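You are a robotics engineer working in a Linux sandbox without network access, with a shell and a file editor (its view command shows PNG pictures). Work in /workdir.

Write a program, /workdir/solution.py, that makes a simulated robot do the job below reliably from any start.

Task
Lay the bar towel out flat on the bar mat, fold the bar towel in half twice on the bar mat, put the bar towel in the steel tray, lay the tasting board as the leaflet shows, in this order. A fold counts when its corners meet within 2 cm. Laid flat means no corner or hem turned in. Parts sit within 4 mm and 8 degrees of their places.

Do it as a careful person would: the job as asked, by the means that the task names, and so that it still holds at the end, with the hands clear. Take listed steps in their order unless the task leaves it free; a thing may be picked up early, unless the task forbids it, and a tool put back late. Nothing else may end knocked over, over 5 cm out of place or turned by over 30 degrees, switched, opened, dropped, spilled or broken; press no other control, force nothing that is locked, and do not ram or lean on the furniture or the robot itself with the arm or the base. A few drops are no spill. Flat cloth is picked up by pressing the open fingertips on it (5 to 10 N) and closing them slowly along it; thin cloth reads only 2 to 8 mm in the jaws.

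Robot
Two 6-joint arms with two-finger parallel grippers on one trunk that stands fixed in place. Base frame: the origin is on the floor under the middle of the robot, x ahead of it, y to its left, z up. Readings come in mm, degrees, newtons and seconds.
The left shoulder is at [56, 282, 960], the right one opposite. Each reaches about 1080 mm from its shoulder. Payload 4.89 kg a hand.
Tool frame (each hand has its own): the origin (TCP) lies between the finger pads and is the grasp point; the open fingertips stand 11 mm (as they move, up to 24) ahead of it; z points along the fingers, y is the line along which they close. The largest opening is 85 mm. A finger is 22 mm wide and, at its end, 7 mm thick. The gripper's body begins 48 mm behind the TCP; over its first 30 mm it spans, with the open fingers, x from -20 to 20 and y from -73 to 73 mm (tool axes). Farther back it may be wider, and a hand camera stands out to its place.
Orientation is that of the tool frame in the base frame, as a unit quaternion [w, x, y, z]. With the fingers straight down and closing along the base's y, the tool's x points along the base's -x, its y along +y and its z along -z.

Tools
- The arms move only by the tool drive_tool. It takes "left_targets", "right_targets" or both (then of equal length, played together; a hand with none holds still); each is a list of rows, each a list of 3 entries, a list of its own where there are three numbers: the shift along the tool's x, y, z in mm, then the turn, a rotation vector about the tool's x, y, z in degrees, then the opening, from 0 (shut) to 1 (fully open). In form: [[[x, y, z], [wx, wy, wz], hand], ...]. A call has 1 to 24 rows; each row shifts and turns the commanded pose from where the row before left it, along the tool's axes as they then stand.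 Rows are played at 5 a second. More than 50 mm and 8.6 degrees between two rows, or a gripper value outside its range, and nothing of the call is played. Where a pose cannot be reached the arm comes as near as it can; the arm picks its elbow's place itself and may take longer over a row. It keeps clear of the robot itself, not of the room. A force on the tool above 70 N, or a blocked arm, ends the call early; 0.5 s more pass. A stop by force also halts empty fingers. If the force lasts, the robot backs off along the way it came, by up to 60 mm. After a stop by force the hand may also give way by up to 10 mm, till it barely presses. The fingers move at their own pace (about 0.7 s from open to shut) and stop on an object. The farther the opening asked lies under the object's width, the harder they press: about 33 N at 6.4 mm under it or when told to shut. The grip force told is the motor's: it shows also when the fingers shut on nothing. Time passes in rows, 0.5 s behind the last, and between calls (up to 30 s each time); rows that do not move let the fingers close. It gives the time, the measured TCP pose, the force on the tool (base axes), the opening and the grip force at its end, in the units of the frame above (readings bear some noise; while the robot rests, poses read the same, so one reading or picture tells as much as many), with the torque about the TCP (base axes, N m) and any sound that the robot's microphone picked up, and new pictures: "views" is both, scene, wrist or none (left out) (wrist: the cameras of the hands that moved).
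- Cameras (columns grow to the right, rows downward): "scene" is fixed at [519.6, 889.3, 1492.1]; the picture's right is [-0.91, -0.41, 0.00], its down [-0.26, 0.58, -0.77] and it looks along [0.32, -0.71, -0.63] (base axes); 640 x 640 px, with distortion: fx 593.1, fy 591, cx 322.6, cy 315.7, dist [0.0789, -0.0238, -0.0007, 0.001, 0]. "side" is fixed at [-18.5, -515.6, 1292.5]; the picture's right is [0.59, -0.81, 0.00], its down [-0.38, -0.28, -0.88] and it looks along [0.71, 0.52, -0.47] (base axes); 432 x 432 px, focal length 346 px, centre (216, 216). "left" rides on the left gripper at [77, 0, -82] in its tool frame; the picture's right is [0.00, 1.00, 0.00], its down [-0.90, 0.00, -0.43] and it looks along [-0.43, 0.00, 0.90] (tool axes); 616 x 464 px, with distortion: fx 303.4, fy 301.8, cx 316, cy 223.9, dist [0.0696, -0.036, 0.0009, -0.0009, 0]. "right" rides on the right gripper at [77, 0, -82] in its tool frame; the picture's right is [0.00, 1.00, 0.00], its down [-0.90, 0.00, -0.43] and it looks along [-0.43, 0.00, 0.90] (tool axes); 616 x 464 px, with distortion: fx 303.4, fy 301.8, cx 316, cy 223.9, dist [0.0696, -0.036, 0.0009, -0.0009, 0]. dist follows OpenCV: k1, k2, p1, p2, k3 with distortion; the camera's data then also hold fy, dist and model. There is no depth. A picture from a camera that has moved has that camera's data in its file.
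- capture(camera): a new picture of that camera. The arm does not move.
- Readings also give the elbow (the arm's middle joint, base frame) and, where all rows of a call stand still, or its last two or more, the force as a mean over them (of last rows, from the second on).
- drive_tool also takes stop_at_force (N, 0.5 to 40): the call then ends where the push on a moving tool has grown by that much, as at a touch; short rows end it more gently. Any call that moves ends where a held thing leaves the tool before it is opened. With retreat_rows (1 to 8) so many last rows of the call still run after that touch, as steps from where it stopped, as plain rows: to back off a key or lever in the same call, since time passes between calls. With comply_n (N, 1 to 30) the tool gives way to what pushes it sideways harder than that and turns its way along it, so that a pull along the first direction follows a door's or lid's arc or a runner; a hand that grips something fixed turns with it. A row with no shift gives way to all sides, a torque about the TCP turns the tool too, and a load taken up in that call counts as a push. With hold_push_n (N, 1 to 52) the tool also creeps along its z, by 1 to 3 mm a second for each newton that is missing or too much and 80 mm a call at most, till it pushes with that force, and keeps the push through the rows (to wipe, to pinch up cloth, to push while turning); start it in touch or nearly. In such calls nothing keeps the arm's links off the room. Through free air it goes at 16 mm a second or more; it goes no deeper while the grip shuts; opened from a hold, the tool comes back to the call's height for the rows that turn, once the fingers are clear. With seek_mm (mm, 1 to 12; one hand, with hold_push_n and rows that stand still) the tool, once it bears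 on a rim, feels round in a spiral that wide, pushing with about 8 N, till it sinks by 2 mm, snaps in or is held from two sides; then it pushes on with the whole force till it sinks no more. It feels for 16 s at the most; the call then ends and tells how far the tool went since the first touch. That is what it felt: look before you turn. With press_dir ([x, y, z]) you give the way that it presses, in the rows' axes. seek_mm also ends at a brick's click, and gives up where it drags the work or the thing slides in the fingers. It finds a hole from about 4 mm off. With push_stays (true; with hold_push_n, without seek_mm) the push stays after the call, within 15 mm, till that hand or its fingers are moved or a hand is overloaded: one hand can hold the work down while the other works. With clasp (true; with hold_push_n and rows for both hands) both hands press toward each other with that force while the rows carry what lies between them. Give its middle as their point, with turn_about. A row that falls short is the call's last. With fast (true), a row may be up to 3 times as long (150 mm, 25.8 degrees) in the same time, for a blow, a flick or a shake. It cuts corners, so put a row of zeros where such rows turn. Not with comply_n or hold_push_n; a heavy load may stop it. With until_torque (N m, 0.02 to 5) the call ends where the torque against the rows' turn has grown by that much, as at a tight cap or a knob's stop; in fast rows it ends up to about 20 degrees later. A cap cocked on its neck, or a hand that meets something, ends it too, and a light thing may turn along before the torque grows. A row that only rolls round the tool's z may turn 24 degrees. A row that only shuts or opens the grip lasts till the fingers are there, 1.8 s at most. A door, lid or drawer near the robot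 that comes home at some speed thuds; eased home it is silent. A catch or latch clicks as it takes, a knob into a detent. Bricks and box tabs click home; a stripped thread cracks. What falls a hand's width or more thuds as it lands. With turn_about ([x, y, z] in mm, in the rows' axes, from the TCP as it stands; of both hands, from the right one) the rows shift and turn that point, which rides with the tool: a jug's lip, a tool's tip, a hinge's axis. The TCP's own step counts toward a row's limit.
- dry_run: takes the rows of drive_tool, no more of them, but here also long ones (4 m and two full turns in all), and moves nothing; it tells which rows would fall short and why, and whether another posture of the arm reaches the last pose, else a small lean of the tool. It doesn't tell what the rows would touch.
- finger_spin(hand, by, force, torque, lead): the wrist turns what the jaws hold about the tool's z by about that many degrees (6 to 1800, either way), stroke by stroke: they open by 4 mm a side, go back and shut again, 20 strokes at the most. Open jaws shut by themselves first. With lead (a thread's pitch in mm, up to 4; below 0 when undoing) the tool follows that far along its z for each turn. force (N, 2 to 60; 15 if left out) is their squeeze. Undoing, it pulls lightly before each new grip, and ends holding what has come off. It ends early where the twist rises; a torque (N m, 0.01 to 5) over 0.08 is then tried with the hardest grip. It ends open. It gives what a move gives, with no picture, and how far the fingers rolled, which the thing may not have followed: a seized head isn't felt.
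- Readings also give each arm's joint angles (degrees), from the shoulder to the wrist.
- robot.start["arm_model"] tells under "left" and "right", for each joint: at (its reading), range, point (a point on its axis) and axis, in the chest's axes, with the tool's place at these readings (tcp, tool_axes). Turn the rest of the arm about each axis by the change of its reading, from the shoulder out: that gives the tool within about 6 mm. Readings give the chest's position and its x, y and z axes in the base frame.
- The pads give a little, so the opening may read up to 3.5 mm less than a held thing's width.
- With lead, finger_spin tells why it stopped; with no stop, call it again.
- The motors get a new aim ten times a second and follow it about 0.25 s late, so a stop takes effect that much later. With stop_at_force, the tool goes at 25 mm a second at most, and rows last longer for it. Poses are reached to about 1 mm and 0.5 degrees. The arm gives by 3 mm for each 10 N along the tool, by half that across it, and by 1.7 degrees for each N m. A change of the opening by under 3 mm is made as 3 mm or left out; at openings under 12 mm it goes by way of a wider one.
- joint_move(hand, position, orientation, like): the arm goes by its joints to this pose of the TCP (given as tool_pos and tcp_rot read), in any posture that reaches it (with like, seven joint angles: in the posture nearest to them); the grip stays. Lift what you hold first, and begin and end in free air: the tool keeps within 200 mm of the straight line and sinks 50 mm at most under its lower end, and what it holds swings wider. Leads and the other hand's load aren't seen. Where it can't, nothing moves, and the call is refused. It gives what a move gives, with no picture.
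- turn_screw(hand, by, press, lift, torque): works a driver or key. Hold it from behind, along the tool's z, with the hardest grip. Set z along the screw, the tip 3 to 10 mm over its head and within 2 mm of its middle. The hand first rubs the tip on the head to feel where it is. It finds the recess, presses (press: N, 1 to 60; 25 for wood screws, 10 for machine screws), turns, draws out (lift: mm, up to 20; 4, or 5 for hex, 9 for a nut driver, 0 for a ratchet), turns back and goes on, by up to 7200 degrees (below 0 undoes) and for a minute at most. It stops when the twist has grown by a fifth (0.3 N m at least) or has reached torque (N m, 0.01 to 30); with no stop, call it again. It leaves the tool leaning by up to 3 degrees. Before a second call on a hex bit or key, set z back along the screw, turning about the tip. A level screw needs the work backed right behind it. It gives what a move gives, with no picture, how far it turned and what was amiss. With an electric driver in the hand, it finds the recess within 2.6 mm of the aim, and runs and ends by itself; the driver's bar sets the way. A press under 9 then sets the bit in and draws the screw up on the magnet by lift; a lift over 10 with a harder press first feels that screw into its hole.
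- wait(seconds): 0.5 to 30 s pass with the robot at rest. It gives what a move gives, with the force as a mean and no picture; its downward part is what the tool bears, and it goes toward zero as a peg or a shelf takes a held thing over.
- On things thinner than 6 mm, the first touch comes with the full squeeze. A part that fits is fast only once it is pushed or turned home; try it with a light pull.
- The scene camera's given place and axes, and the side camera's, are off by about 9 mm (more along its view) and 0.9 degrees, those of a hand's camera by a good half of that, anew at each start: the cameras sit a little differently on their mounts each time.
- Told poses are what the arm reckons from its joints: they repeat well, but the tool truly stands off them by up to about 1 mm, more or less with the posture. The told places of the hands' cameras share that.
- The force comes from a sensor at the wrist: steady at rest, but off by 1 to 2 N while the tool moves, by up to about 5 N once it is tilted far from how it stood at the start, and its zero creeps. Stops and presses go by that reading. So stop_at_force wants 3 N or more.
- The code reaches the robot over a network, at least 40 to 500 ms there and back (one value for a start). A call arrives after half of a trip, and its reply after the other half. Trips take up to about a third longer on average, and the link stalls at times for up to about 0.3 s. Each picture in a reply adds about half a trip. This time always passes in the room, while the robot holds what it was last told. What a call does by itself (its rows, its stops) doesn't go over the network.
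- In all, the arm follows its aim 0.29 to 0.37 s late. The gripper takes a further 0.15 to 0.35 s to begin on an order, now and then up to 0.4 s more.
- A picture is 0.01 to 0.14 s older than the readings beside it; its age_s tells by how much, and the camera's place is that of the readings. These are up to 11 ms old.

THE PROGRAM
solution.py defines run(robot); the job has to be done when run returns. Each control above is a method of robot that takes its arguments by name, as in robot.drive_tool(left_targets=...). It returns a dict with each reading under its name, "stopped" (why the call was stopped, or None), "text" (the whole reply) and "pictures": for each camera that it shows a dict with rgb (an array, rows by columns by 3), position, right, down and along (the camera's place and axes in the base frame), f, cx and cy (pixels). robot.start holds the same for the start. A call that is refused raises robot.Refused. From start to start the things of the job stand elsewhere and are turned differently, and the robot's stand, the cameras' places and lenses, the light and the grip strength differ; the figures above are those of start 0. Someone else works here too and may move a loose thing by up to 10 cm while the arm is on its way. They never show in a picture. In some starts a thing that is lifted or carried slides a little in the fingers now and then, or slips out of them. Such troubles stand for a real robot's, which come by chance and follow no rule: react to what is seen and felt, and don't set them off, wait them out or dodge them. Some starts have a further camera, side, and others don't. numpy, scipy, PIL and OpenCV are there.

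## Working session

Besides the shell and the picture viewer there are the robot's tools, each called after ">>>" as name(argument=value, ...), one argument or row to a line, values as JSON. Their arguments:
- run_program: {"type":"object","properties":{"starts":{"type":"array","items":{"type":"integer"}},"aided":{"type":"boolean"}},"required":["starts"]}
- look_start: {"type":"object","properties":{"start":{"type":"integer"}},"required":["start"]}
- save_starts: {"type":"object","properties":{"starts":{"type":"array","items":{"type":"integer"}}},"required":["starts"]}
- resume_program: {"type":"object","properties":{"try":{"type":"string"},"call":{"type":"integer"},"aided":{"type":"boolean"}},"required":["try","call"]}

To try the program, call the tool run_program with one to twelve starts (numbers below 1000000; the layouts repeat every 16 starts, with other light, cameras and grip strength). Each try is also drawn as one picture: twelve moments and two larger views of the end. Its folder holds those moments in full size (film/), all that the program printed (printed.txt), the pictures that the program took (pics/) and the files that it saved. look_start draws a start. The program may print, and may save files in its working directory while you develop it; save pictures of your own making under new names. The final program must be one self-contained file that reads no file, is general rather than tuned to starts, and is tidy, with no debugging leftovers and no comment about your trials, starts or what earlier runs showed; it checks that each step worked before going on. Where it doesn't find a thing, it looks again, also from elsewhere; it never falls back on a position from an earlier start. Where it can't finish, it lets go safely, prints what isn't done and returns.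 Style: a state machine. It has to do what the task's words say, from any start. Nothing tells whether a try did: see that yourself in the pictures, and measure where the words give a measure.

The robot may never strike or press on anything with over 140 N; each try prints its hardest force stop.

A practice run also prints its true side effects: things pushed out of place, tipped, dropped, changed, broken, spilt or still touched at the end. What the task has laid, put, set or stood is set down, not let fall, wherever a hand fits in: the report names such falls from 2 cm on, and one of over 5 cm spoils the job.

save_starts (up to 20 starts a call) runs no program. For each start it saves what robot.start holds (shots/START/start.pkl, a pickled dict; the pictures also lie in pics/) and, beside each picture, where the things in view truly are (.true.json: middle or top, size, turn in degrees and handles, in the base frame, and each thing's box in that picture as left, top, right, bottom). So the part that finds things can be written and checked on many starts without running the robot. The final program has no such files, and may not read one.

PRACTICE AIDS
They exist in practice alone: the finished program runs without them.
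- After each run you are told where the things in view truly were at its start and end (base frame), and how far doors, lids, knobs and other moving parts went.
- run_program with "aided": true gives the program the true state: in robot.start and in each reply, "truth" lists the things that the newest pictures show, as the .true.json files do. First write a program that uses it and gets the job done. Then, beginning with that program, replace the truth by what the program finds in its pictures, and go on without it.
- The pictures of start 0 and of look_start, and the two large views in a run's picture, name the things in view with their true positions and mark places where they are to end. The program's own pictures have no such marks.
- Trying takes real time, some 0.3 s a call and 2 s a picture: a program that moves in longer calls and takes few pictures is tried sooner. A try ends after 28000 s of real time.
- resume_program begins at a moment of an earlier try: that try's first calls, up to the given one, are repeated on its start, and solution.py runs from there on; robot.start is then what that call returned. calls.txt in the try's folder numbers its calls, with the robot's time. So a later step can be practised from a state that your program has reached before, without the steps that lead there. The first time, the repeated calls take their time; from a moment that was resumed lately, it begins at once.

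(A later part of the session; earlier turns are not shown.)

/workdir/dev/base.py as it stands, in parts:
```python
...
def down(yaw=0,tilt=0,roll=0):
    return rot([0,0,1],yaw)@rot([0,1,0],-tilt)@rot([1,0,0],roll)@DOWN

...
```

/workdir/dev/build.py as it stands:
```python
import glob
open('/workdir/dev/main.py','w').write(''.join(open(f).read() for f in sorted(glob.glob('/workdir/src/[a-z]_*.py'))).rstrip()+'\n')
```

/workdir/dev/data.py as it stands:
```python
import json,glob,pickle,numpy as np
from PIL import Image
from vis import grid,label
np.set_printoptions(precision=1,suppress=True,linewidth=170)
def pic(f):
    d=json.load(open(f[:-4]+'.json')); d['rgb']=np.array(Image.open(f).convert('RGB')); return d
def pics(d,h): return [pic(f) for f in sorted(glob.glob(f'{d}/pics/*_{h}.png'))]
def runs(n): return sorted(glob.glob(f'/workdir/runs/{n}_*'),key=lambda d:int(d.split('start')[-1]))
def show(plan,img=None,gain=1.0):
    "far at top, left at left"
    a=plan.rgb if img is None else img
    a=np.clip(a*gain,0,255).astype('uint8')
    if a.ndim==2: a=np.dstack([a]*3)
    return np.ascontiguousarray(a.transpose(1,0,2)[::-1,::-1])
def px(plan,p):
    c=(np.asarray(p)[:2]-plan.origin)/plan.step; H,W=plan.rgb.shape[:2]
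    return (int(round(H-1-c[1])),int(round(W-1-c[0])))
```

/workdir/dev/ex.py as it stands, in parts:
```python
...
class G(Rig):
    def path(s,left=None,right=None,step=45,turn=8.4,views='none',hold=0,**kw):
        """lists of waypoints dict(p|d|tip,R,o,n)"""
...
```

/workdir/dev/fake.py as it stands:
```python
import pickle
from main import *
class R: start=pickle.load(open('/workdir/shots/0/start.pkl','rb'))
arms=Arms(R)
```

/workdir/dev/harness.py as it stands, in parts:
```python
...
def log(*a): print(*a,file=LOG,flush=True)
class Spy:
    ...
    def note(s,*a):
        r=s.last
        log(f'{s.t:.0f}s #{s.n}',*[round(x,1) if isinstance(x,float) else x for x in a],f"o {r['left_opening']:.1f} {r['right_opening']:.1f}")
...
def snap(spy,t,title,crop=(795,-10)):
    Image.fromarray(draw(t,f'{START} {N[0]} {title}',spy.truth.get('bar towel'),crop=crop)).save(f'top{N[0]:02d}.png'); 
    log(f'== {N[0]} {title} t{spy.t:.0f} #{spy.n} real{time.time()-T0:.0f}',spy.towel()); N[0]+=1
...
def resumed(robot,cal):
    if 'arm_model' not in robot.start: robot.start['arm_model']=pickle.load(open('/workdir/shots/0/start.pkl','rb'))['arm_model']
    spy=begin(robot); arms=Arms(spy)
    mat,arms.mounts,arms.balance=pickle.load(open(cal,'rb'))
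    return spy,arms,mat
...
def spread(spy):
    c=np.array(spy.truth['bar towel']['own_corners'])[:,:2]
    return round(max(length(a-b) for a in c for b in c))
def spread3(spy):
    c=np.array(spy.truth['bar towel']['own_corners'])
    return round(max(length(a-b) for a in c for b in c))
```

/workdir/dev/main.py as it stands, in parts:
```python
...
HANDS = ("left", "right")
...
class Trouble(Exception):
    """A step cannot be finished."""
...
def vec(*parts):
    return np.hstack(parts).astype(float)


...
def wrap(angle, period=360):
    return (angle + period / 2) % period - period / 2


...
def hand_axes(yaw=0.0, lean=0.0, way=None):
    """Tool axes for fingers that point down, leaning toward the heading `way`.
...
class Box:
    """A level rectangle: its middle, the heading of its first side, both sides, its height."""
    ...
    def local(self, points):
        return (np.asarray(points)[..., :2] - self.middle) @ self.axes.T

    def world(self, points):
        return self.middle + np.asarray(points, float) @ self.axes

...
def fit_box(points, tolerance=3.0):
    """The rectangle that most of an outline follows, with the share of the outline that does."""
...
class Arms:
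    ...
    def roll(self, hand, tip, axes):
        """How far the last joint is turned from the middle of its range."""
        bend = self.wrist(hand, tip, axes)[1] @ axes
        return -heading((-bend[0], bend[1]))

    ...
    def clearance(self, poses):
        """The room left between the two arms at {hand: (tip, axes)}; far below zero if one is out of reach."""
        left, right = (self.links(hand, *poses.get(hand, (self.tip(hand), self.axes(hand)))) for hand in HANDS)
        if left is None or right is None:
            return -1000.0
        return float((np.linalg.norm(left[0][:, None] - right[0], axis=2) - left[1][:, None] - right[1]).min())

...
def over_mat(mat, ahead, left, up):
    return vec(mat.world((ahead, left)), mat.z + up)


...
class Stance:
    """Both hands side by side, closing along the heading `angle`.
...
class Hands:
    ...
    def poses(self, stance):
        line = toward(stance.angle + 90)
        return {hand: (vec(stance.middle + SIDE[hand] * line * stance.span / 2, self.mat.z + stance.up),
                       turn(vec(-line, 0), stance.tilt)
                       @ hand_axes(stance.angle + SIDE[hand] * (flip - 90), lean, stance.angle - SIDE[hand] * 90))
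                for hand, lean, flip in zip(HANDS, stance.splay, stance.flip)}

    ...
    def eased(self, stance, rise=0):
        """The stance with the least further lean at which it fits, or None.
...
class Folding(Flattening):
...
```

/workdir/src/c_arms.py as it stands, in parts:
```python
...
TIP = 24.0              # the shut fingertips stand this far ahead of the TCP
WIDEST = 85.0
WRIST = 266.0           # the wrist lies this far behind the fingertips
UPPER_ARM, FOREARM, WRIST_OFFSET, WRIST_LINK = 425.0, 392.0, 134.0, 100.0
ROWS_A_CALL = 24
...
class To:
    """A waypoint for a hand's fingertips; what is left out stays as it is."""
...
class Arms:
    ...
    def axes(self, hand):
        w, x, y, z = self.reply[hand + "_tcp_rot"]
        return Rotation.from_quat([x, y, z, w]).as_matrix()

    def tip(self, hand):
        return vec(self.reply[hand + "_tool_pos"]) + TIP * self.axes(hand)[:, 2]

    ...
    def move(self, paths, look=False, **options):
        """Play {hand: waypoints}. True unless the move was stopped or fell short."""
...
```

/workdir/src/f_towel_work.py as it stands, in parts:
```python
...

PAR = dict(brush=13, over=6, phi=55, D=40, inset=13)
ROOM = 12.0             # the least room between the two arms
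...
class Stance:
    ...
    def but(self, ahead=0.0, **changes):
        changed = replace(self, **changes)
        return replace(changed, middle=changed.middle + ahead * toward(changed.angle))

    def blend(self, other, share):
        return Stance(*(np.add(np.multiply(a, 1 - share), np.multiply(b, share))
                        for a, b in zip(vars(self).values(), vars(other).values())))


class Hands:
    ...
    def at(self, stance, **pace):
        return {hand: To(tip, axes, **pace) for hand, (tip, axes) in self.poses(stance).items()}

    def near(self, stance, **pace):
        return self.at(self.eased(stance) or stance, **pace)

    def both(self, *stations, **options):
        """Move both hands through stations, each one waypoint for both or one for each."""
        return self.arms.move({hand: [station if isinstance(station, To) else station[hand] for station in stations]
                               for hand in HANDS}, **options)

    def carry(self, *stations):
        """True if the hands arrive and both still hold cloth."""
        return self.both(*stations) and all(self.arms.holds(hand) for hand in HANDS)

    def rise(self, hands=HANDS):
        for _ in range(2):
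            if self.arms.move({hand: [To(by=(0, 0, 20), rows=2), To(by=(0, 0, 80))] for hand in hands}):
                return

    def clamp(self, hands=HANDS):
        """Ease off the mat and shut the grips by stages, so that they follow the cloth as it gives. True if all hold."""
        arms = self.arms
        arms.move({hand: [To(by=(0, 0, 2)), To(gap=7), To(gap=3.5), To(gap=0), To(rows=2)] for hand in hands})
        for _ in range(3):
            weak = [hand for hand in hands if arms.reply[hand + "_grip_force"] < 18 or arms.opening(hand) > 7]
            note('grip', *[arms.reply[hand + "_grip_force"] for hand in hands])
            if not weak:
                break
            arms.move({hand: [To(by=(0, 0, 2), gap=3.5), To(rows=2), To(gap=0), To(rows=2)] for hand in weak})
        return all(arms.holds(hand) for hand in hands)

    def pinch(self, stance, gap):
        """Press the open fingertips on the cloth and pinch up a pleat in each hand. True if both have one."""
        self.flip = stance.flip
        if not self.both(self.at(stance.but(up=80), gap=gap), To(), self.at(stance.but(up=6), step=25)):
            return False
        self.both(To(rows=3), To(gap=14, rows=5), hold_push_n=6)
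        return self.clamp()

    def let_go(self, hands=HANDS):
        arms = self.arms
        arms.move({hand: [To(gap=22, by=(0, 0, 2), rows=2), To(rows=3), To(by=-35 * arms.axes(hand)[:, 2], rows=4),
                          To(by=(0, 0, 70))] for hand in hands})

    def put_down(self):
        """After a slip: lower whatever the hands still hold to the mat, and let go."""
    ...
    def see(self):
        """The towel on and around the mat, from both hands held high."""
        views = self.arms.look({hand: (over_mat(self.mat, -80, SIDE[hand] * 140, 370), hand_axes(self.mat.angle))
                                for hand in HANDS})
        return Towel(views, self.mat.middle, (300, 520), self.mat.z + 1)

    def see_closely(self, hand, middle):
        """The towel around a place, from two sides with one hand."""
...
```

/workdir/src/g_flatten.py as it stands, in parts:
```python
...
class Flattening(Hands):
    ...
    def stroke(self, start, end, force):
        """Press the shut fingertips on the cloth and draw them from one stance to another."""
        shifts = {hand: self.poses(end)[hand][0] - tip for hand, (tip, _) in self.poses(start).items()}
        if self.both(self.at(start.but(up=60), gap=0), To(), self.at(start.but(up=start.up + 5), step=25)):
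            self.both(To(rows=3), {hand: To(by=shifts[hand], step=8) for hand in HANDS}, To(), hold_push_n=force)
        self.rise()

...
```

View /workdir/view/m.png

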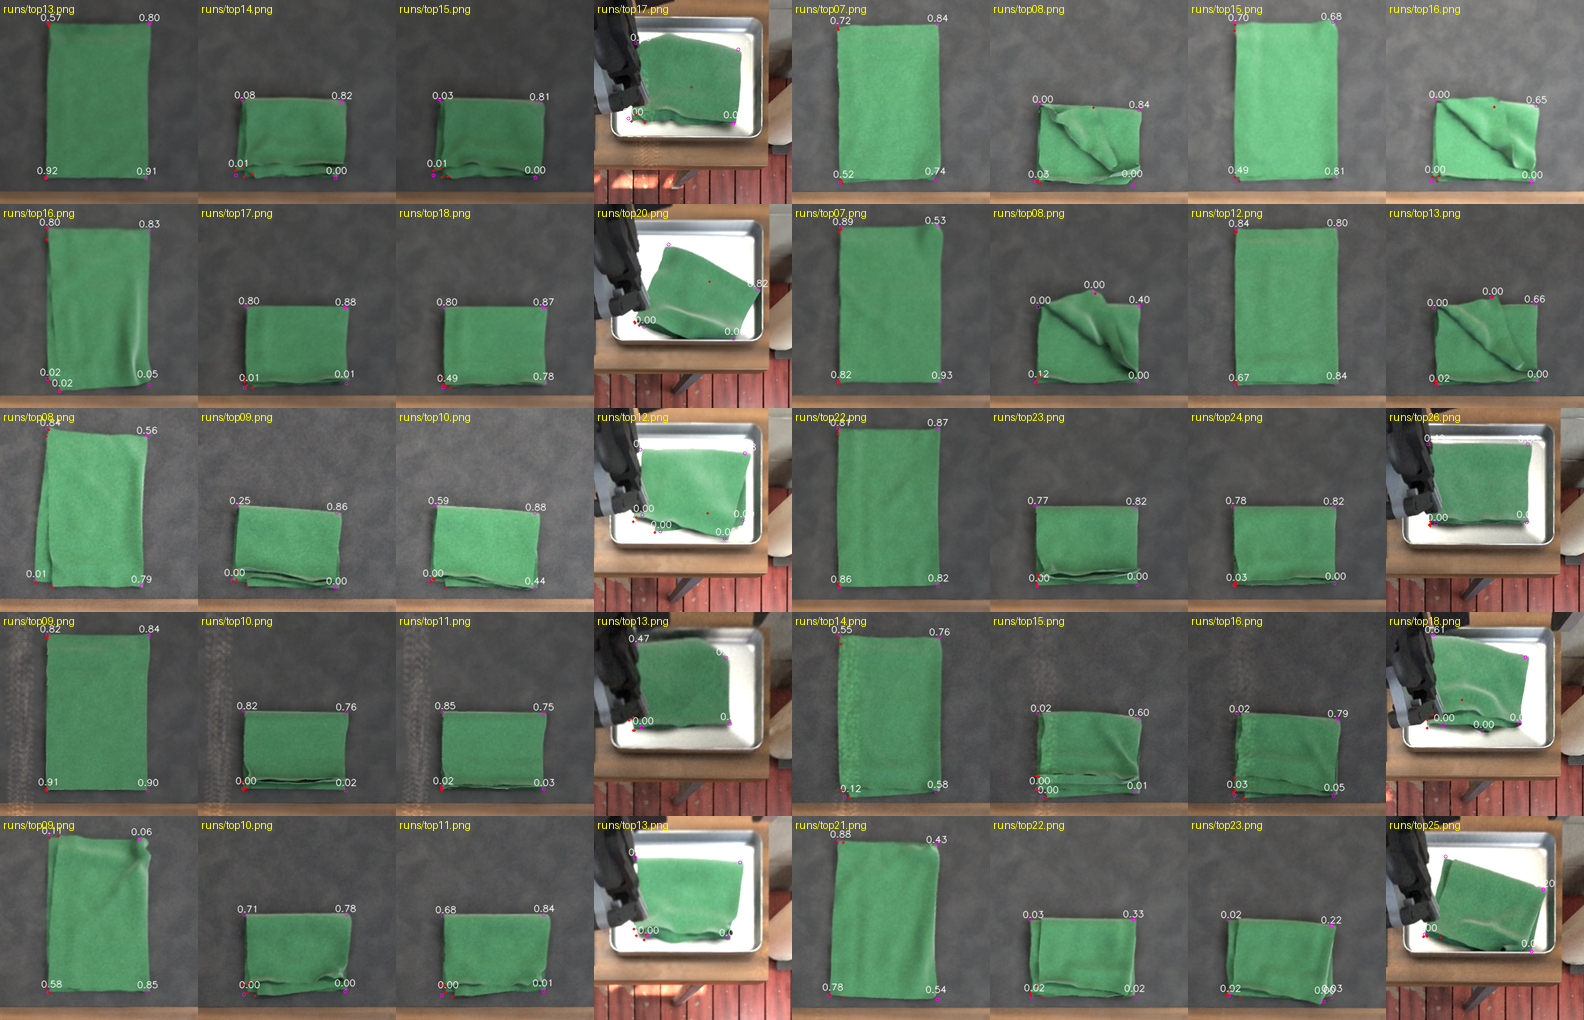

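View /workdir/start0/pics/000_scene.png

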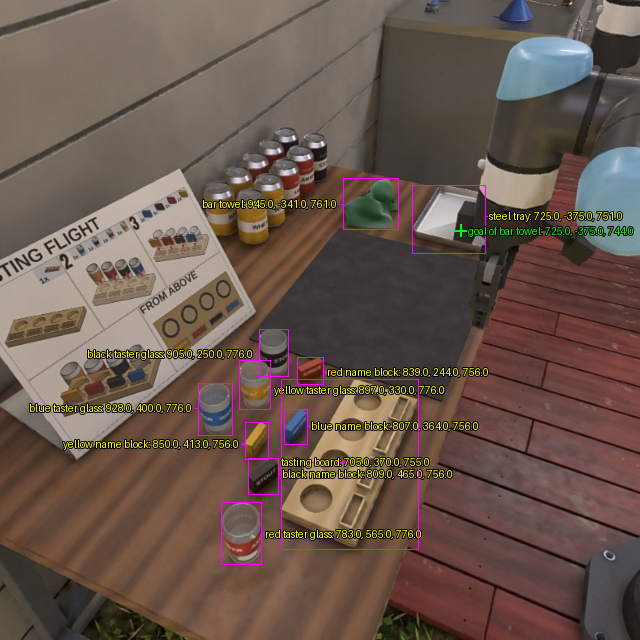

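```bash
cd /workdir; grep -n "^FLAT" -B3 runs/031_start88/log.txt | head -5 | cut -c1-160; cd dev; python3 - <<'E'
from fake import *
mat=Box(vec(800,-10),0,vec(370,430),744); w=Folding(arms,mat)
np.set_printoptions(precision=0,suppress=True)
def t(x,y,span,up,tilt,splay=(4,4)):
    s=Stance(vec(x,y),0,span,up,splay,tilt); p=w.poses(s); e=w.eased(s,1)
    print((x,y,span,up,tilt),'clear',round(arms.clearance(p)),'roll',[round(arms.roll(h,*p[h])) for h in HANDS], e and (tuple(map(float,e.splay))))
for a in [(598,-15,128,2,90),(560,-15,128,2,90),(640,-15,128,60,45),(708,-15,128,100,0),(814,-15,128,12,-25),(814,-15,128,12,-35),(770,-15,128,12,-40),(850,-15,118,0,0),(760,-375,128,160,10),(680,-375,128,14,50),(680,-375,128,14,30),(640,-200,128,160,20)]: t(*a)
E
```

```text
32-213s #66 flat? 0.8 [0. 5. 9. 5.] [221. 332.] -6.7 0.1 o 85.1 85.1
33-== 6  t227 #70 real782 (882 139 745) (627 141 745) (627 -195 751) (877 -189 757) open 1.0 top 757
34-227s #70 flat? 1.0 [4. 1. 1. 7.] [256. 338.] -4.7 0.0 o 85.1 85.1
35:FLAT Box(middle=array([758., -29.]), angle=np.float64(0.16178021730610975), size=array([256., 338.]), z=0.0)
--
(598, -15, 128, 2, 90) clear 31 roll [-90, 90] (4.0, 4.0)
(560, -15, 128, 2, 90) clear 3 roll [-90, 90] (4.0, 10.0)
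(640, -15, 128, 60, 45) clear 41 roll [-70, 73] (4.0, 4.0)
(708, -15, 128, 100, 0) clear 41 roll [-72, 74] (4.0, 4.0)
(814, -15, 128, 12, -25) clear -1000 roll [-77, 79] (22.0, 16.0)
(814, -15, 128, 12, -35) clear -1000 roll [-79, 80] None
(770, -15, 128, 12, -40) clear -1000 roll [-79, 81] (28.0, 28.0)
(850, -15, 118, 0, 0) clear 31 roll [-75, 76] (4.0, 4.0)
(760, -375, 128, 160, 10) clear -1000 roll [-51, 105] (28.0, 4.0)
(680, -375, 128, 14, 50) clear 41 roll [-54, 106] (4.0, 4.0)
(680, -375, 128, 14, 30) clear 41 roll [-48, 108] (4.0, 4.0)
(640, -200, 128, 160, 20) clear 41 roll [-55, 90] (4.0, 4.0)
```

```bash
cd /workdir; cp src/h_fold.py old/h_fold_scoop.py; cat > src/h_fold.py <<'E'
# ---------------------------------------------------------------- folding the towel

OVERHANG = 26.0         # so much of the towel is pushed over the table's edge to be taken by its faces


def facing(box, angle):
    """The same box, with the side that is nearest to a heading as its first."""
    quarters = round(wrap(angle - box.angle) / 90)
    return Box(box.middle, wrap(box.angle + 90 * quarters), box.size[::-1] if quarters % 2 else box.size, box.z)


class Folding(Flattening):
    def fold_first(self, box):
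        """Lift the towel along its middle line, so that both halves hang, and lay it down doubled."""
        mat = self.mat
        box = facing(box, wrap(box.angle + (0 if box.size[0] > box.size[1] else 90) - 45, 180) + 45)
        stance = self.eased(Stance(box.middle, box.angle, box.size[1] - PAR['in1'], flip=(0, 180)), 170)
        if not stance or not self.pinch(stance, PAR['gap1']):
            self.let_go()
            return False
        hang = box.size[0] / 2 - PAR['pleat']
        end = Stance(mat.world((-mat.size[0] / 2 + 12 + box.size[1] / 2, -80)), mat.angle + 90, stance.span,
                     tilt=30, flip=stance.flip)
        lifted, start = stance.but(up=hang + 20), end.but(hang + 85, up=hang + 20, tilt=0)
        laid = self.carry(self.at(lifted, step=20), *(self.near(lifted.blend(start, k / 3), step=30) for k in (1, 2, 3)),
                          To(rows=3), self.near(end.but(hang + 70, up=hang - 5, tilt=5), step=12),
                          self.near(end.but(hang + 15, up=hang - 22, tilt=15), step=15),
                          self.near(end.but(hang / 2, up=hang / 2), step=15), self.near(end.but(up=14), step=15))
        self.let_go() if laid else self.put_down()
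        return laid

    @cached_property
    def table_edge(self):
        """How far ahead of the mat's middle the table begins (below zero), felt with a fingertip."""
        arms, mat = self.arms, self.mat
        for back in (70, 140):
            start = over_mat(mat, -mat.size[0] / 2 - back, 60, 0)
            arms.move({"left": [To(start + (0, 0, 90), hand_axes(mat.angle), 0), To(start + (0, 0, 10))],
                       "right": To(over_mat(mat, -200, -330, 300), hand_axes(mat.angle))})
            free = arms.move({"left": To(start - (0, 0, 16), step=5)}, stop_at_force=5)
            if free and not arms.move({"left": To(by=vec(mat.axes[0] * (back - 5), 0), step=4)}, stop_at_force=5):
                edge = mat.local(arms.tip("left"))[0] + FINGER_WIDTH / 2
                arms.move({"left": [To(by=vec(-mat.axes[0] * 15, 0)), To(by=(0, 0, 120))]})
                return edge
            self.rise(["left"])
        raise Trouble("the table's edge was not felt")

    def push_out(self, box):
        """Push the folded towel from its far end until its near end overhangs; gives where it then lies."""
        mat = self.mat
        moved = Box(mat.world((self.table_edge - OVERHANG + box.size[0] / 2, mat.local(box.middle)[1])), mat.angle, box.size)
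        start, end = (Stance(place.world((box.size[0] / 2 + back, 0)), place.angle, box.size[1] - PAR['inp'], splay=(2, 2))
                      for place, back in ((box, 22), (moved, 7)))
        self.stroke(self.eased(start) or start, end, force=PAR['fp'])
        return moved

    def take_faces(self, box):
        """Shut both level hands on the overhanging end; gives the stance, or None."""
        mat = self.mat
        held = Stance(mat.world((self.table_edge - 2, mat.local(box.middle)[1])), mat.angle, box.size[1] - PAR['inf'],
                      up=PAR['upf'], splay=(6, 8), tilt=90)
        self.flip = held.flip
        if not self.both(self.near(held.but(-30, up=110, tilt=45)), self.near(held.but(-45), gap=56), To(),
                         self.at(held, step=12), To(), To(gap=16, rows=4)):
            return None
        return held if self.clamp(lift=0) else None

    def fold_second(self, box):
        """Take both layers at the near end, lay them on the far end and brush their hem down."""
        held = self.take_faces(box)
        if not held:
            self.both(To(gap=56, rows=2), To(by=vec(-45 * self.mat.axes[0], 0)), To(by=(0, 0, 150)))
            return False
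        reach = box.size[0] / 2 - OVERHANG + 2
        middle = held.but(reach - PAR['drag'], span=held.span - 2)
        arc = [middle.but(-reach * math.cos(a) + PAR['over'] * a / math.pi, up=4 + 10 * a / math.pi + 0.85 * reach * math.sin(a),
                          tilt=np.interp(a, (0, math.pi / 2, math.pi), (90, 15, -PAR['phi'])))
               for a in np.radians(np.arange(0, 181, 22.5))]
        laid = self.carry(*(self.near(stance, step=15) for stance in arc), To())
        note('laid', self.arms.tip('left'))
        end = arc[-1].but(tilt=0)
        self.both(To(gap=20, rows=2), To(rows=2), self.near(end.but(12, up=PAR['brush'] + 2), gap=30, rows=4),
                  self.near(end.but(55, up=PAR['brush']), step=10), To(by=(0, 0, 70)))
        return laid

    def stow(self, box, tray):
        """Take the folded towel by its closed end and lay it in the tray."""
        held = self.take_faces(box)
        if not held:
            self.both(To(gap=56, rows=2), To(by=vec(-45 * self.mat.axes[0], 0)), To(by=(0, 0, 150)))
            return False
        hang = box.size[0] - OVERHANG
        floor = tray.z - self.mat.z
        end = Stance(tray.world((-box.size[0] / 2 + OVERHANG, 0)), tray.angle, held.span - 2, floor + 16, held.splay, PAR['tilt3'])
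        lifted = held.but(30, up=hang + 55, tilt=PAR['tilt2'], span=end.span)
        start = end.but(hang - 5, up=floor + hang + 45, tilt=PAR['tilt2'])
        laid = self.carry(self.near(held.but(up=30, tilt=75), step=12), self.near(lifted, step=20),
                          *(self.near(lifted.blend(start, k / 3), step=30) for k in (1, 2, 3)), To(rows=3),
                          self.near(start.but(up=floor + hang + 3), step=15),
                          self.near(end.but(hang / 2 - 5, up=floor + hang * 0.6, tilt=end.tilt - 10), step=15),
                          self.near(end, step=12))
        self.both(To(gap=20, rows=2), To(rows=3), {hand: To(by=-35 * self.arms.axes(hand)[:, 2], rows=4) for hand in HANDS},
                  To(by=(0, 0, 80)))
        return laid


E
python3 - <<'E'
def sub(p,a,b):
    s=open(p).read(); assert s.count(a)==1,(p,a,s.count(a)); open(p,'w').write(s.replace(a,b))
p='src/f_towel_work.py'
sub(p,"PAR = dict(brush=13, over=6, phi=55, D=40, inset=13)","PAR = dict(brush=14, over=4, phi=25, inset=24, gap1=62, in1=40, pleat=26, inp=50, fp=3, inf=40, upf=2, drag=40, tilt2=35, tilt3=55)")
sub(p,"def clamp(self, hands=HANDS):","def clamp(self, hands=HANDS, lift=2):")
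sub(p,"[To(by=(0, 0, 2)), To(gap=7)","[To(by=(0, 0, lift)), To(gap=7)")
sub(p,"[To(by=(0, 0, 2), gap=3.5)","[To(by=(0, 0, lift), gap=3.5)")
sub('src/c_arms.py',"WIDEST = 85.0\n","WIDEST = 85.0\nFINGER_WIDTH = 22.0\n")
sub('src/g_flatten.py',"""        shifts = {hand""","""        shifts = {hand""")
E
python3 dev/build.py; cat > solution.py <<'E'
import sys
sys.path.insert(0,'/workdir/dev')
from harness import *
def run(robot):
    spy,arms,mat=resumed(robot,'/workdir/runs/031_start88/cal.pkl')
    w=Folding(arms,mat)
    def sn(title,tray=False):
        t=w.see() if not tray else w.see_closely('right',vec(725,-375))
        snap(spy,t,title,crop=(765,-10) if not tray else (725,-375)); box,share=fit_box(t.outline); box=facing(box,0)
        log(box.middle,round(box.angle,1),box.size,round(share,2),np.ptp(box.local(t.outline),axis=0),'SPREAD',spread(spy),spread3(spy)); return box
    box=sn('flat')
    log('edge',mat.world((w.table_edge,0)))
    log(w.fold_first(box)); box=sn('fold1')
    w.push_out(box); box=sn('pushed')
    log(w.fold_second(box)); box=sn('fold2')
    w.push_out(box); box=sn('pushed')
    log(w.stow(box,Box(vec(725,-375),0,vec(184,234),744)))
    arms.move({'left':To(vec(600,100,1000),hand_axes())}); sn('tray',True)
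E
```

```text
(no output)
```

>>> resume_program(
  try="031_start88",
  call=70,
  aided=true,
)

```text
start 88: the program crashed; ended at 328 s after 30 calls; force stops 0; side effects: none; picture: runs/032_start88/film.png
truly, at the start (base frame, mm): bar towel middle [945.0, -341.0, 761.0], its own corners [[885.0, -362.0, 741.0], [950.0, -431.0, 759.0], [985.0, -422.0, 744.0], [872.0, -274.0, 741.0]], 20% lying open; bar mat top [800.0, -10.0, 744.0], turned -90.0 degrees; towel tray top [725.0, -375.0, 744.0], turned -90.0 degrees; yellow taster glass middle [902.0, 334.0, 776.0], turned -111.0 degrees; yellow name block middle [793.0, 395.0, 756.0], turned -84.0 degrees; red taster glass middle [935.0, 518.0, 776.0], turned -68.0 degrees; red name block middle [787.0, 236.0, 756.0], turned -101.0 degrees; black taster glass middle [944.0, 226.0, 776.0], turned -124.0 degrees; black name block middle [898.0, 432.0, 756.0], turned -110.0 degrees; blue taster glass middle [967.0, 418.0, 776.0], turned -104.0 degrees; blue name block middle [838.0, 288.0, 756.0], turned -87.0 degrees; tasting board middle [705.0, 370.0, 755.0], turned -90.0 degrees; steel tray middle [725.0, -375.0, 751.0], turned -90.0 degrees
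truly, at the end (base frame, mm): bar towel middle [739.0, -26.0, 751.0], its own corners [[849.0, 49.0, 745.0], [614.0, 49.0, 745.0], [625.0, 49.0, 745.0], [841.0, 12.0, 745.0]], 41% lying open; bar mat top [800.0, -10.0, 744.0], turned -90.0 degrees; towel tray top [725.0, -375.0, 744.0], turned -90.0 degrees; yellow taster glass middle [902.0, 334.0, 776.0], turned -111.0 degrees; yellow name block middle [793.0, 395.0, 756.0], turned -84.0 degrees; red taster glass middle [935.0, 518.0, 776.0], turned -68.0 degrees; red name block middle [787.0, 236.0, 756.0], turned -101.0 degrees; black taster glass middle [944.0, 226.0, 776.0], turned -124.0 degrees; black name block middle [898.0, 432.0, 756.0], turned -110.0 degrees; blue taster glass middle [967.0, 418.0, 776.0], turned -104.0 degrees; blue name block middle [838.0, 288.0, 756.0], turned -87.0 degrees; steel tray middle [725.0, -375.0, 751.0], turned -90.0 degrees; tasting board middle [705.0, 370.0, 755.0], turned -90.0 degrees
Traceback (most recent call last):
  File "solution.py", line 18, in run
    arms.move({'left':To(vec(600,100,1000),hand_axes())}); sn('tray',True)
                                                           ~~^^^^^^^^^^^^^
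  File "solution.py", line 9, in sn
    snap(spy,t,title,crop=(765,-10) if not tray else (725,-375)); box,share=fit_box(t.outline); box=facing(box,0)
                                                                                    ^^^^^^^^^
AttributeError: 'Towel' object has no attribute 'outline'
```

```bash
cd /workdir; ls; ls runs/032_start88; cat runs/032_start88/log.txt | head -100; wc -l src/*.py
```

```text
dev
old
pics
runs
shots
solution.py
src
start0
view
calls.txt
film
film.png
log.txt
pics
printed.txt
solution.py
spy.txt
top00.png
top01.png
top02.png
top03.png
top04.png
top05.png
== 0 flat t229 #1 real882 (882 139 745) (627 141 745) (627 -195 751) (877 -189 757) open 1.0 top 757
[758. -29.] 0.2 [257. 338.] 0.99 [260. 340.] SPREAD 420 420
edge [590. -11.]
255s #8 grip 27.2 27.7 o 3.1 2.5
True
== 1 fold1 t270 #12 real1018 (866 79 745) (614 48 745) (625 49 745) (882 49 745) open 0.52 top 761
[751. -21.] 6.6 [256. 173.] 0.66 [271. 185.] SPREAD 268 268
== 2 pushed t283 #16 real1056 (852 59 757) (614 48 745) (625 49 745) (843 30 745) open 0.43 top 778
[738. -19.] 4.9 [231. 163.] 0.63 [240. 178.] SPREAD 238 239
   !! 17 left hand out of reach, approached as far as the arm can: row 18 (row 18: the arm would meet the other arm; short by 4.0 mm and 1.0 degrees) | right hand out of reach, approached as far as the arm can: row 18 (row 18: joint 4 at its end (1 is at the shoulder);
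   !! 19 left hand out of reach, approached as far as the arm can: row 3 (row 3: the arm would meet the other arm; short by 13.0 mm and 0.0 degrees) | right hand out of reach, approached as far as the arm can: row 3 (row 3: joint 4 at its end (1 is at the shoulder); sh
False
== 3 fold2 t297 #20 real1078 (852 59 757) (614 48 745) (625 49 745) (843 30 745) open 0.43 top 778
[737. -20.] 4.9 [231. 163.] 0.63 [241. 178.] SPREAD 238 239
== 4 pushed t310 #24 real1117 (849 49 745) (614 49 745) (625 49 745) (841 12 745) open 0.41 top 780
[735. -19.] 5.1 [227. 163.] 0.65 [233. 182.] SPREAD 235 235
   !! 25 left hand out of reach, approached as far as the arm can: row 18 (row 18: the arm would meet the other arm; short by 7.0 mm and 2.0 degrees) | right hand out of reach, approached as far as the arm can: row 18 (row 18: joint 4 at its end (1 is at the shoulder);
   !! 27 right hand out of reach, approached as far as the arm can: row 3 (row 3: joint 4 at its end (1 is at the shoulder); short by 23.0 mm and 0.0 degrees)
False
   !! 28 left hand out of reach, approached as far as the arm can: row 6 (row 6: the arm would meet the other arm; short by 14.0 mm and 6.0 degrees)
== 5 tray t328 #30 real1144 (849 49 745) (614 49 745) (625 49 745) (841 12 745) open 0.41 top 780
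  114 src/a_geometry.py
  199 src/b_camera.py
  154 src/c_arms.py
   98 src/d_towel_sight.py
   57 src/e_survey.py
  138 src/f_towel_work.py
  206 src/g_flatten.py
  106 src/h_fold.py
    3 src/z_dev.py
 1075 total
```

```bash
cd /workdir; cat src/h_fold.py; cat solution.py; cat dev/harness.py
```

```text
# ---------------------------------------------------------------- folding the towel

OVERHANG = 26.0         # so much of the towel is pushed over the table's edge to be taken by its faces


def facing(box, angle):
    """The same box, with the side that is nearest to a heading as its first."""
    quarters = round(wrap(angle - box.angle) / 90)
    return Box(box.middle, wrap(box.angle + 90 * quarters), box.size[::-1] if quarters % 2 else box.size, box.z)


class Folding(Flattening):
    def fold_first(self, box):
        """Lift the towel along its middle line, so that both halves hang, and lay it down doubled."""
        mat = self.mat
        box = facing(box, wrap(box.angle + (0 if box.size[0] > box.size[1] else 90) - 45, 180) + 45)
        stance = self.eased(Stance(box.middle, box.angle, box.size[1] - PAR['in1'], flip=(0, 180)), 170)
        if not stance or not self.pinch(stance, PAR['gap1']):
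            self.let_go()
            return False
        hang = box.size[0] / 2 - PAR['pleat']
        end = Stance(mat.world((-mat.size[0] / 2 + 12 + box.size[1] / 2, -80)), mat.angle + 90, stance.span,
                     tilt=30, flip=stance.flip)
        lifted, start = stance.but(up=hang + 20), end.but(hang + 85, up=hang + 20, tilt=0)
        laid = self.carry(self.at(lifted, step=20), *(self.near(lifted.blend(start, k / 3), step=30) for k in (1, 2, 3)),
                          To(rows=3), self.near(end.but(hang + 70, up=hang - 5, tilt=5), step=12),
                          self.near(end.but(hang + 15, up=hang - 22, tilt=15), step=15),
                          self.near(end.but(hang / 2, up=hang / 2), step=15), self.near(end.but(up=14), step=15))
        self.let_go() if laid else self.put_down()
        return laid

    @cached_property
    def table_edge(self):
        """How far ahead of the mat's middle the table begins (below zero), felt with a fingertip."""
        arms, mat = self.arms, self.mat
        for back in (70, 140):
            start = over_mat(mat, -mat.size[0] / 2 - back, 60, 0)
            arms.move({"left": [To(start + (0, 0, 90), hand_axes(mat.angle), 0), To(start + (0, 0, 10))],
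                       "right": To(over_mat(mat, -200, -330, 300), hand_axes(mat.angle))})
            free = arms.move({"left": To(start - (0, 0, 16), step=5)}, stop_at_force=5)
            if free and not arms.move({"left": To(by=vec(mat.axes[0] * (back - 5), 0), step=4)}, stop_at_force=5):
                edge = mat.local(arms.tip("left"))[0] + FINGER_WIDTH / 2
                arms.move({"left": [To(by=vec(-mat.axes[0] * 15, 0)), To(by=(0, 0, 120))]})
                return edge
            self.rise(["left"])
        raise Trouble("the table's edge was not felt")

    def push_out(self, box):
        """Push the folded towel from its far end until its near end overhangs; gives where it then lies."""
        mat = self.mat
        moved = Box(mat.world((self.table_edge - OVERHANG + box.size[0] / 2, mat.local(box.middle)[1])), mat.angle, box.size)
        start, end = (Stance(place.world((box.size[0] / 2 + back, 0)), place.angle, box.size[1] - PAR['inp'], splay=(2, 2))
                      for place, back in ((box, 22), (moved, 7)))
        self.stroke(self.eased(start) or start, end, force=PAR['fp'])
        return moved

    def take_faces(self, box):
        """Shut both level hands on the overhanging end; gives the stance, or None."""
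        mat = self.mat
        held = Stance(mat.world((self.table_edge - 2, mat.local(box.middle)[1])), mat.angle, box.size[1] - PAR['inf'],
                      up=PAR['upf'], splay=(6, 8), tilt=90)
        self.flip = held.flip
        if not self.both(self.near(held.but(-30, up=110, tilt=45)), self.near(held.but(-45), gap=56), To(),
                         self.at(held, step=12), To(), To(gap=16, rows=4)):
            return None
        return held if self.clamp(lift=0) else None

    def fold_second(self, box):
        """Take both layers at the near end, lay them on the far end and brush their hem down."""
        held = self.take_faces(box)
        if not held:
            self.both(To(gap=56, rows=2), To(by=vec(-45 * self.mat.axes[0], 0)), To(by=(0, 0, 150)))
            return False
        reach = box.size[0] / 2 - OVERHANG + 2
        middle = held.but(reach - PAR['drag'], span=held.span - 2)
        arc = [middle.but(-reach * math.cos(a) + PAR['over'] * a / math.pi, up=4 + 10 * a / math.pi + 0.85 * reach * math.sin(a),
                          tilt=np.interp(a, (0, math.pi / 2, math.pi), (90, 15, -PAR['phi'])))
               for a in np.radians(np.arange(0, 181, 22.5))]
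        laid = self.carry(*(self.near(stance, step=15) for stance in arc), To())
        note('laid', self.arms.tip('left'))
        end = arc[-1].but(tilt=0)
        self.both(To(gap=20, rows=2), To(rows=2), self.near(end.but(12, up=PAR['brush'] + 2), gap=30, rows=4),
                  self.near(end.but(55, up=PAR['brush']), step=10), To(by=(0, 0, 70)))
        return laid

    def stow(self, box, tray):
        """Take the folded towel by its closed end and lay it in the tray."""
        held = self.take_faces(box)
        if not held:
            self.both(To(gap=56, rows=2), To(by=vec(-45 * self.mat.axes[0], 0)), To(by=(0, 0, 150)))
            return False
        hang = box.size[0] - OVERHANG
        floor = tray.z - self.mat.z
        end = Stance(tray.world((-box.size[0] / 2 + OVERHANG, 0)), tray.angle, held.span - 2, floor + 16, held.splay, PAR['tilt3'])
        lifted = held.but(30, up=hang + 55, tilt=PAR['tilt2'], span=end.span)
        start = end.but(hang - 5, up=floor + hang + 45, tilt=PAR['tilt2'])
        laid = self.carry(self.near(held.but(up=30, tilt=75), step=12), self.near(lifted, step=20),
                          *(self.near(lifted.blend(start, k / 3), step=30) for k in (1, 2, 3)), To(rows=3),
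                          self.near(start.but(up=floor + hang + 3), step=15),
                          self.near(end.but(hang / 2 - 5, up=floor + hang * 0.6, tilt=end.tilt - 10), step=15),
                          self.near(end, step=12))
        self.both(To(gap=20, rows=2), To(rows=3), {hand: To(by=-35 * self.arms.axes(hand)[:, 2], rows=4) for hand in HANDS},
                  To(by=(0, 0, 80)))
        return laid


import sys
sys.path.insert(0,'/workdir/dev')
from harness import *
def run(robot):
    spy,arms,mat=resumed(robot,'/workdir/runs/031_start88/cal.pkl')
    w=Folding(arms,mat)
    def sn(title,tray=False):
        t=w.see() if not tray else w.see_closely('right',vec(725,-375))
        snap(spy,t,title,crop=(765,-10) if not tray else (725,-375)); box,share=fit_box(t.outline); box=facing(box,0)
        log(box.middle,round(box.angle,1),box.size,round(share,2),np.ptp(box.local(t.outline),axis=0),'SPREAD',spread(spy),spread3(spy)); return box
    box=sn('flat')
    log('edge',mat.world((w.table_edge,0)))
    log(w.fold_first(box)); box=sn('fold1')
    w.push_out(box); box=sn('pushed')
    log(w.fold_second(box)); box=sn('fold2')
    w.push_out(box); box=sn('pushed')
    log(w.stow(box,Box(vec(725,-375),0,vec(184,234),744)))
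    arms.move({'left':To(vec(600,100,1000),hand_axes())}); sn('tray',True)
import sys,os,time,pickle,random,traceback
import numpy as np, cv2
import main
from main import *
from data import show,px,label
from PIL import Image
np.set_printoptions(precision=0,suppress=True,linewidth=200)
LOG=open('log.txt','a'); CALLS=open('spy.txt','a'); T0=time.time()
START=int(os.getcwd().split('start')[-1].split('_')[0])
def log(*a): print(*a,file=LOG,flush=True)
class Spy:
    "logs replies and keeps the newest truth"
    def __init__(s,robot): s._r=robot; s.start=robot.start; s.Refused=robot.Refused; s.truth={}; s.t=0; s.n=0; s.last=robot.start; s._take(robot.start)
    def _take(s,r):
        if isinstance(r.get('truth'),list):
            for t in r['truth']: s.truth[t['name']]=t
        if 'left_tool_pos' in r: s.last=r
        s.t=r.get('time',s.t)
    def __getattr__(s,k):
        f=getattr(s._r,k)
        def call(**kw):
            r=f(**kw); s.n+=1; s._take(r)
            ex=[l for l in r['text'].split('\n') if l and not l.startswith(('stops so far','hardest press','time','left_','right_','chest','left joints','right joints')) and 'as was asked' not in l]
            if k!='capture': print(s.n,f"{s.t:.1f}",k,*[f"{h[0]} {np.array(r[h+'_tool_pos'])} o{r[h+'_opening']:.1f} g{r[h+'_grip_force']:.0f} f{np.array(r[h+'_ft_force'])}" for h in HANDS],r['stopped'] or '',file=CALLS,flush=True)
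            if ex and k!='capture': log(f'   !! {s.n}',' | '.join(ex)[:260])
            return r
        return call
    def towel(s):
        t=s.truth.get('bar towel')
        return '' if not t else ' '.join('(%d %d %d)'%tuple(c) for c in t['own_corners'])+f" open {t['lies_open']} top {t['top_z']:.0f}"
    def note(s,*a):
        r=s.last
        log(f'{s.t:.0f}s #{s.n}',*[round(x,1) if isinstance(x,float) else x for x in a],f"o {r['left_opening']:.1f} {r['right_opening']:.1f}")
def draw(t,title='',truth=None,gain=1.3,crop=None):
    im=show(t.plan,gain=gain)
    if t.found:
        for c in t.corners:
            cv2.circle(im,px(t.plan,c.point),3,(255,0,255),1); q=px(t.plan,c.tip); label(im,f'{c.clean:.2f}',(q[0]-15,q[1]-6),(255,255,255),0.5)
    if truth:
        for c in truth['own_corners']: cv2.circle(im,px(t.plan,c),2,(255,0,0),-1)
    if crop is not None:
        q=px(t.plan,crop); im=np.ascontiguousarray(im[max(q[1]-200,0):q[1]+200,max(q[0]-240,0):q[0]+240])
    return label(im,title,(3,15),s=0.55)
N=[0]
def snap(spy,t,title,crop=(795,-10)):
    Image.fromarray(draw(t,f'{START} {N[0]} {title}',spy.truth.get('bar towel'),crop=crop)).save(f'top{N[0]:02d}.png'); 
    log(f'== {N[0]} {title} t{spy.t:.0f} #{spy.n} real{time.time()-T0:.0f}',spy.towel()); N[0]+=1
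def begin(robot):
    spy=Spy(robot); main.note=spy.note
    return spy
def resumed(robot,cal):
    if 'arm_model' not in robot.start: robot.start['arm_model']=pickle.load(open('/workdir/shots/0/start.pkl','rb'))['arm_model']
    spy=begin(robot); arms=Arms(spy)
    mat,arms.mounts,arms.balance=pickle.load(open(cal,'rb'))
    return spy,arms,mat
def facing(box,angle):
    "the same box, its first side the one nearest to this heading"
    k=round(wrap(angle-box.angle)/90)
    return Box(box.middle,wrap(box.angle+90*k),box.size[::-1] if k%2 else box.size,box.z)

def variant():
    "pops the first line of the queue"
    L=open('/workdir/dev/queue.txt').read().strip().split('\n')
    open('/workdir/dev/queue.txt','w').write('\n'.join(L[1:] or L[:1])+'\n')
    log('VARIANT',L[0]); return eval('dict('+L[0]+')')
def spread(spy):
    c=np.array(spy.truth['bar towel']['own_corners'])[:,:2]
    return round(max(length(a-b) for a in c for b in c))
def spread3(spy):
    c=np.array(spy.truth['bar towel']['own_corners'])
    return round(max(length(a-b) for a in c for b in c))
```

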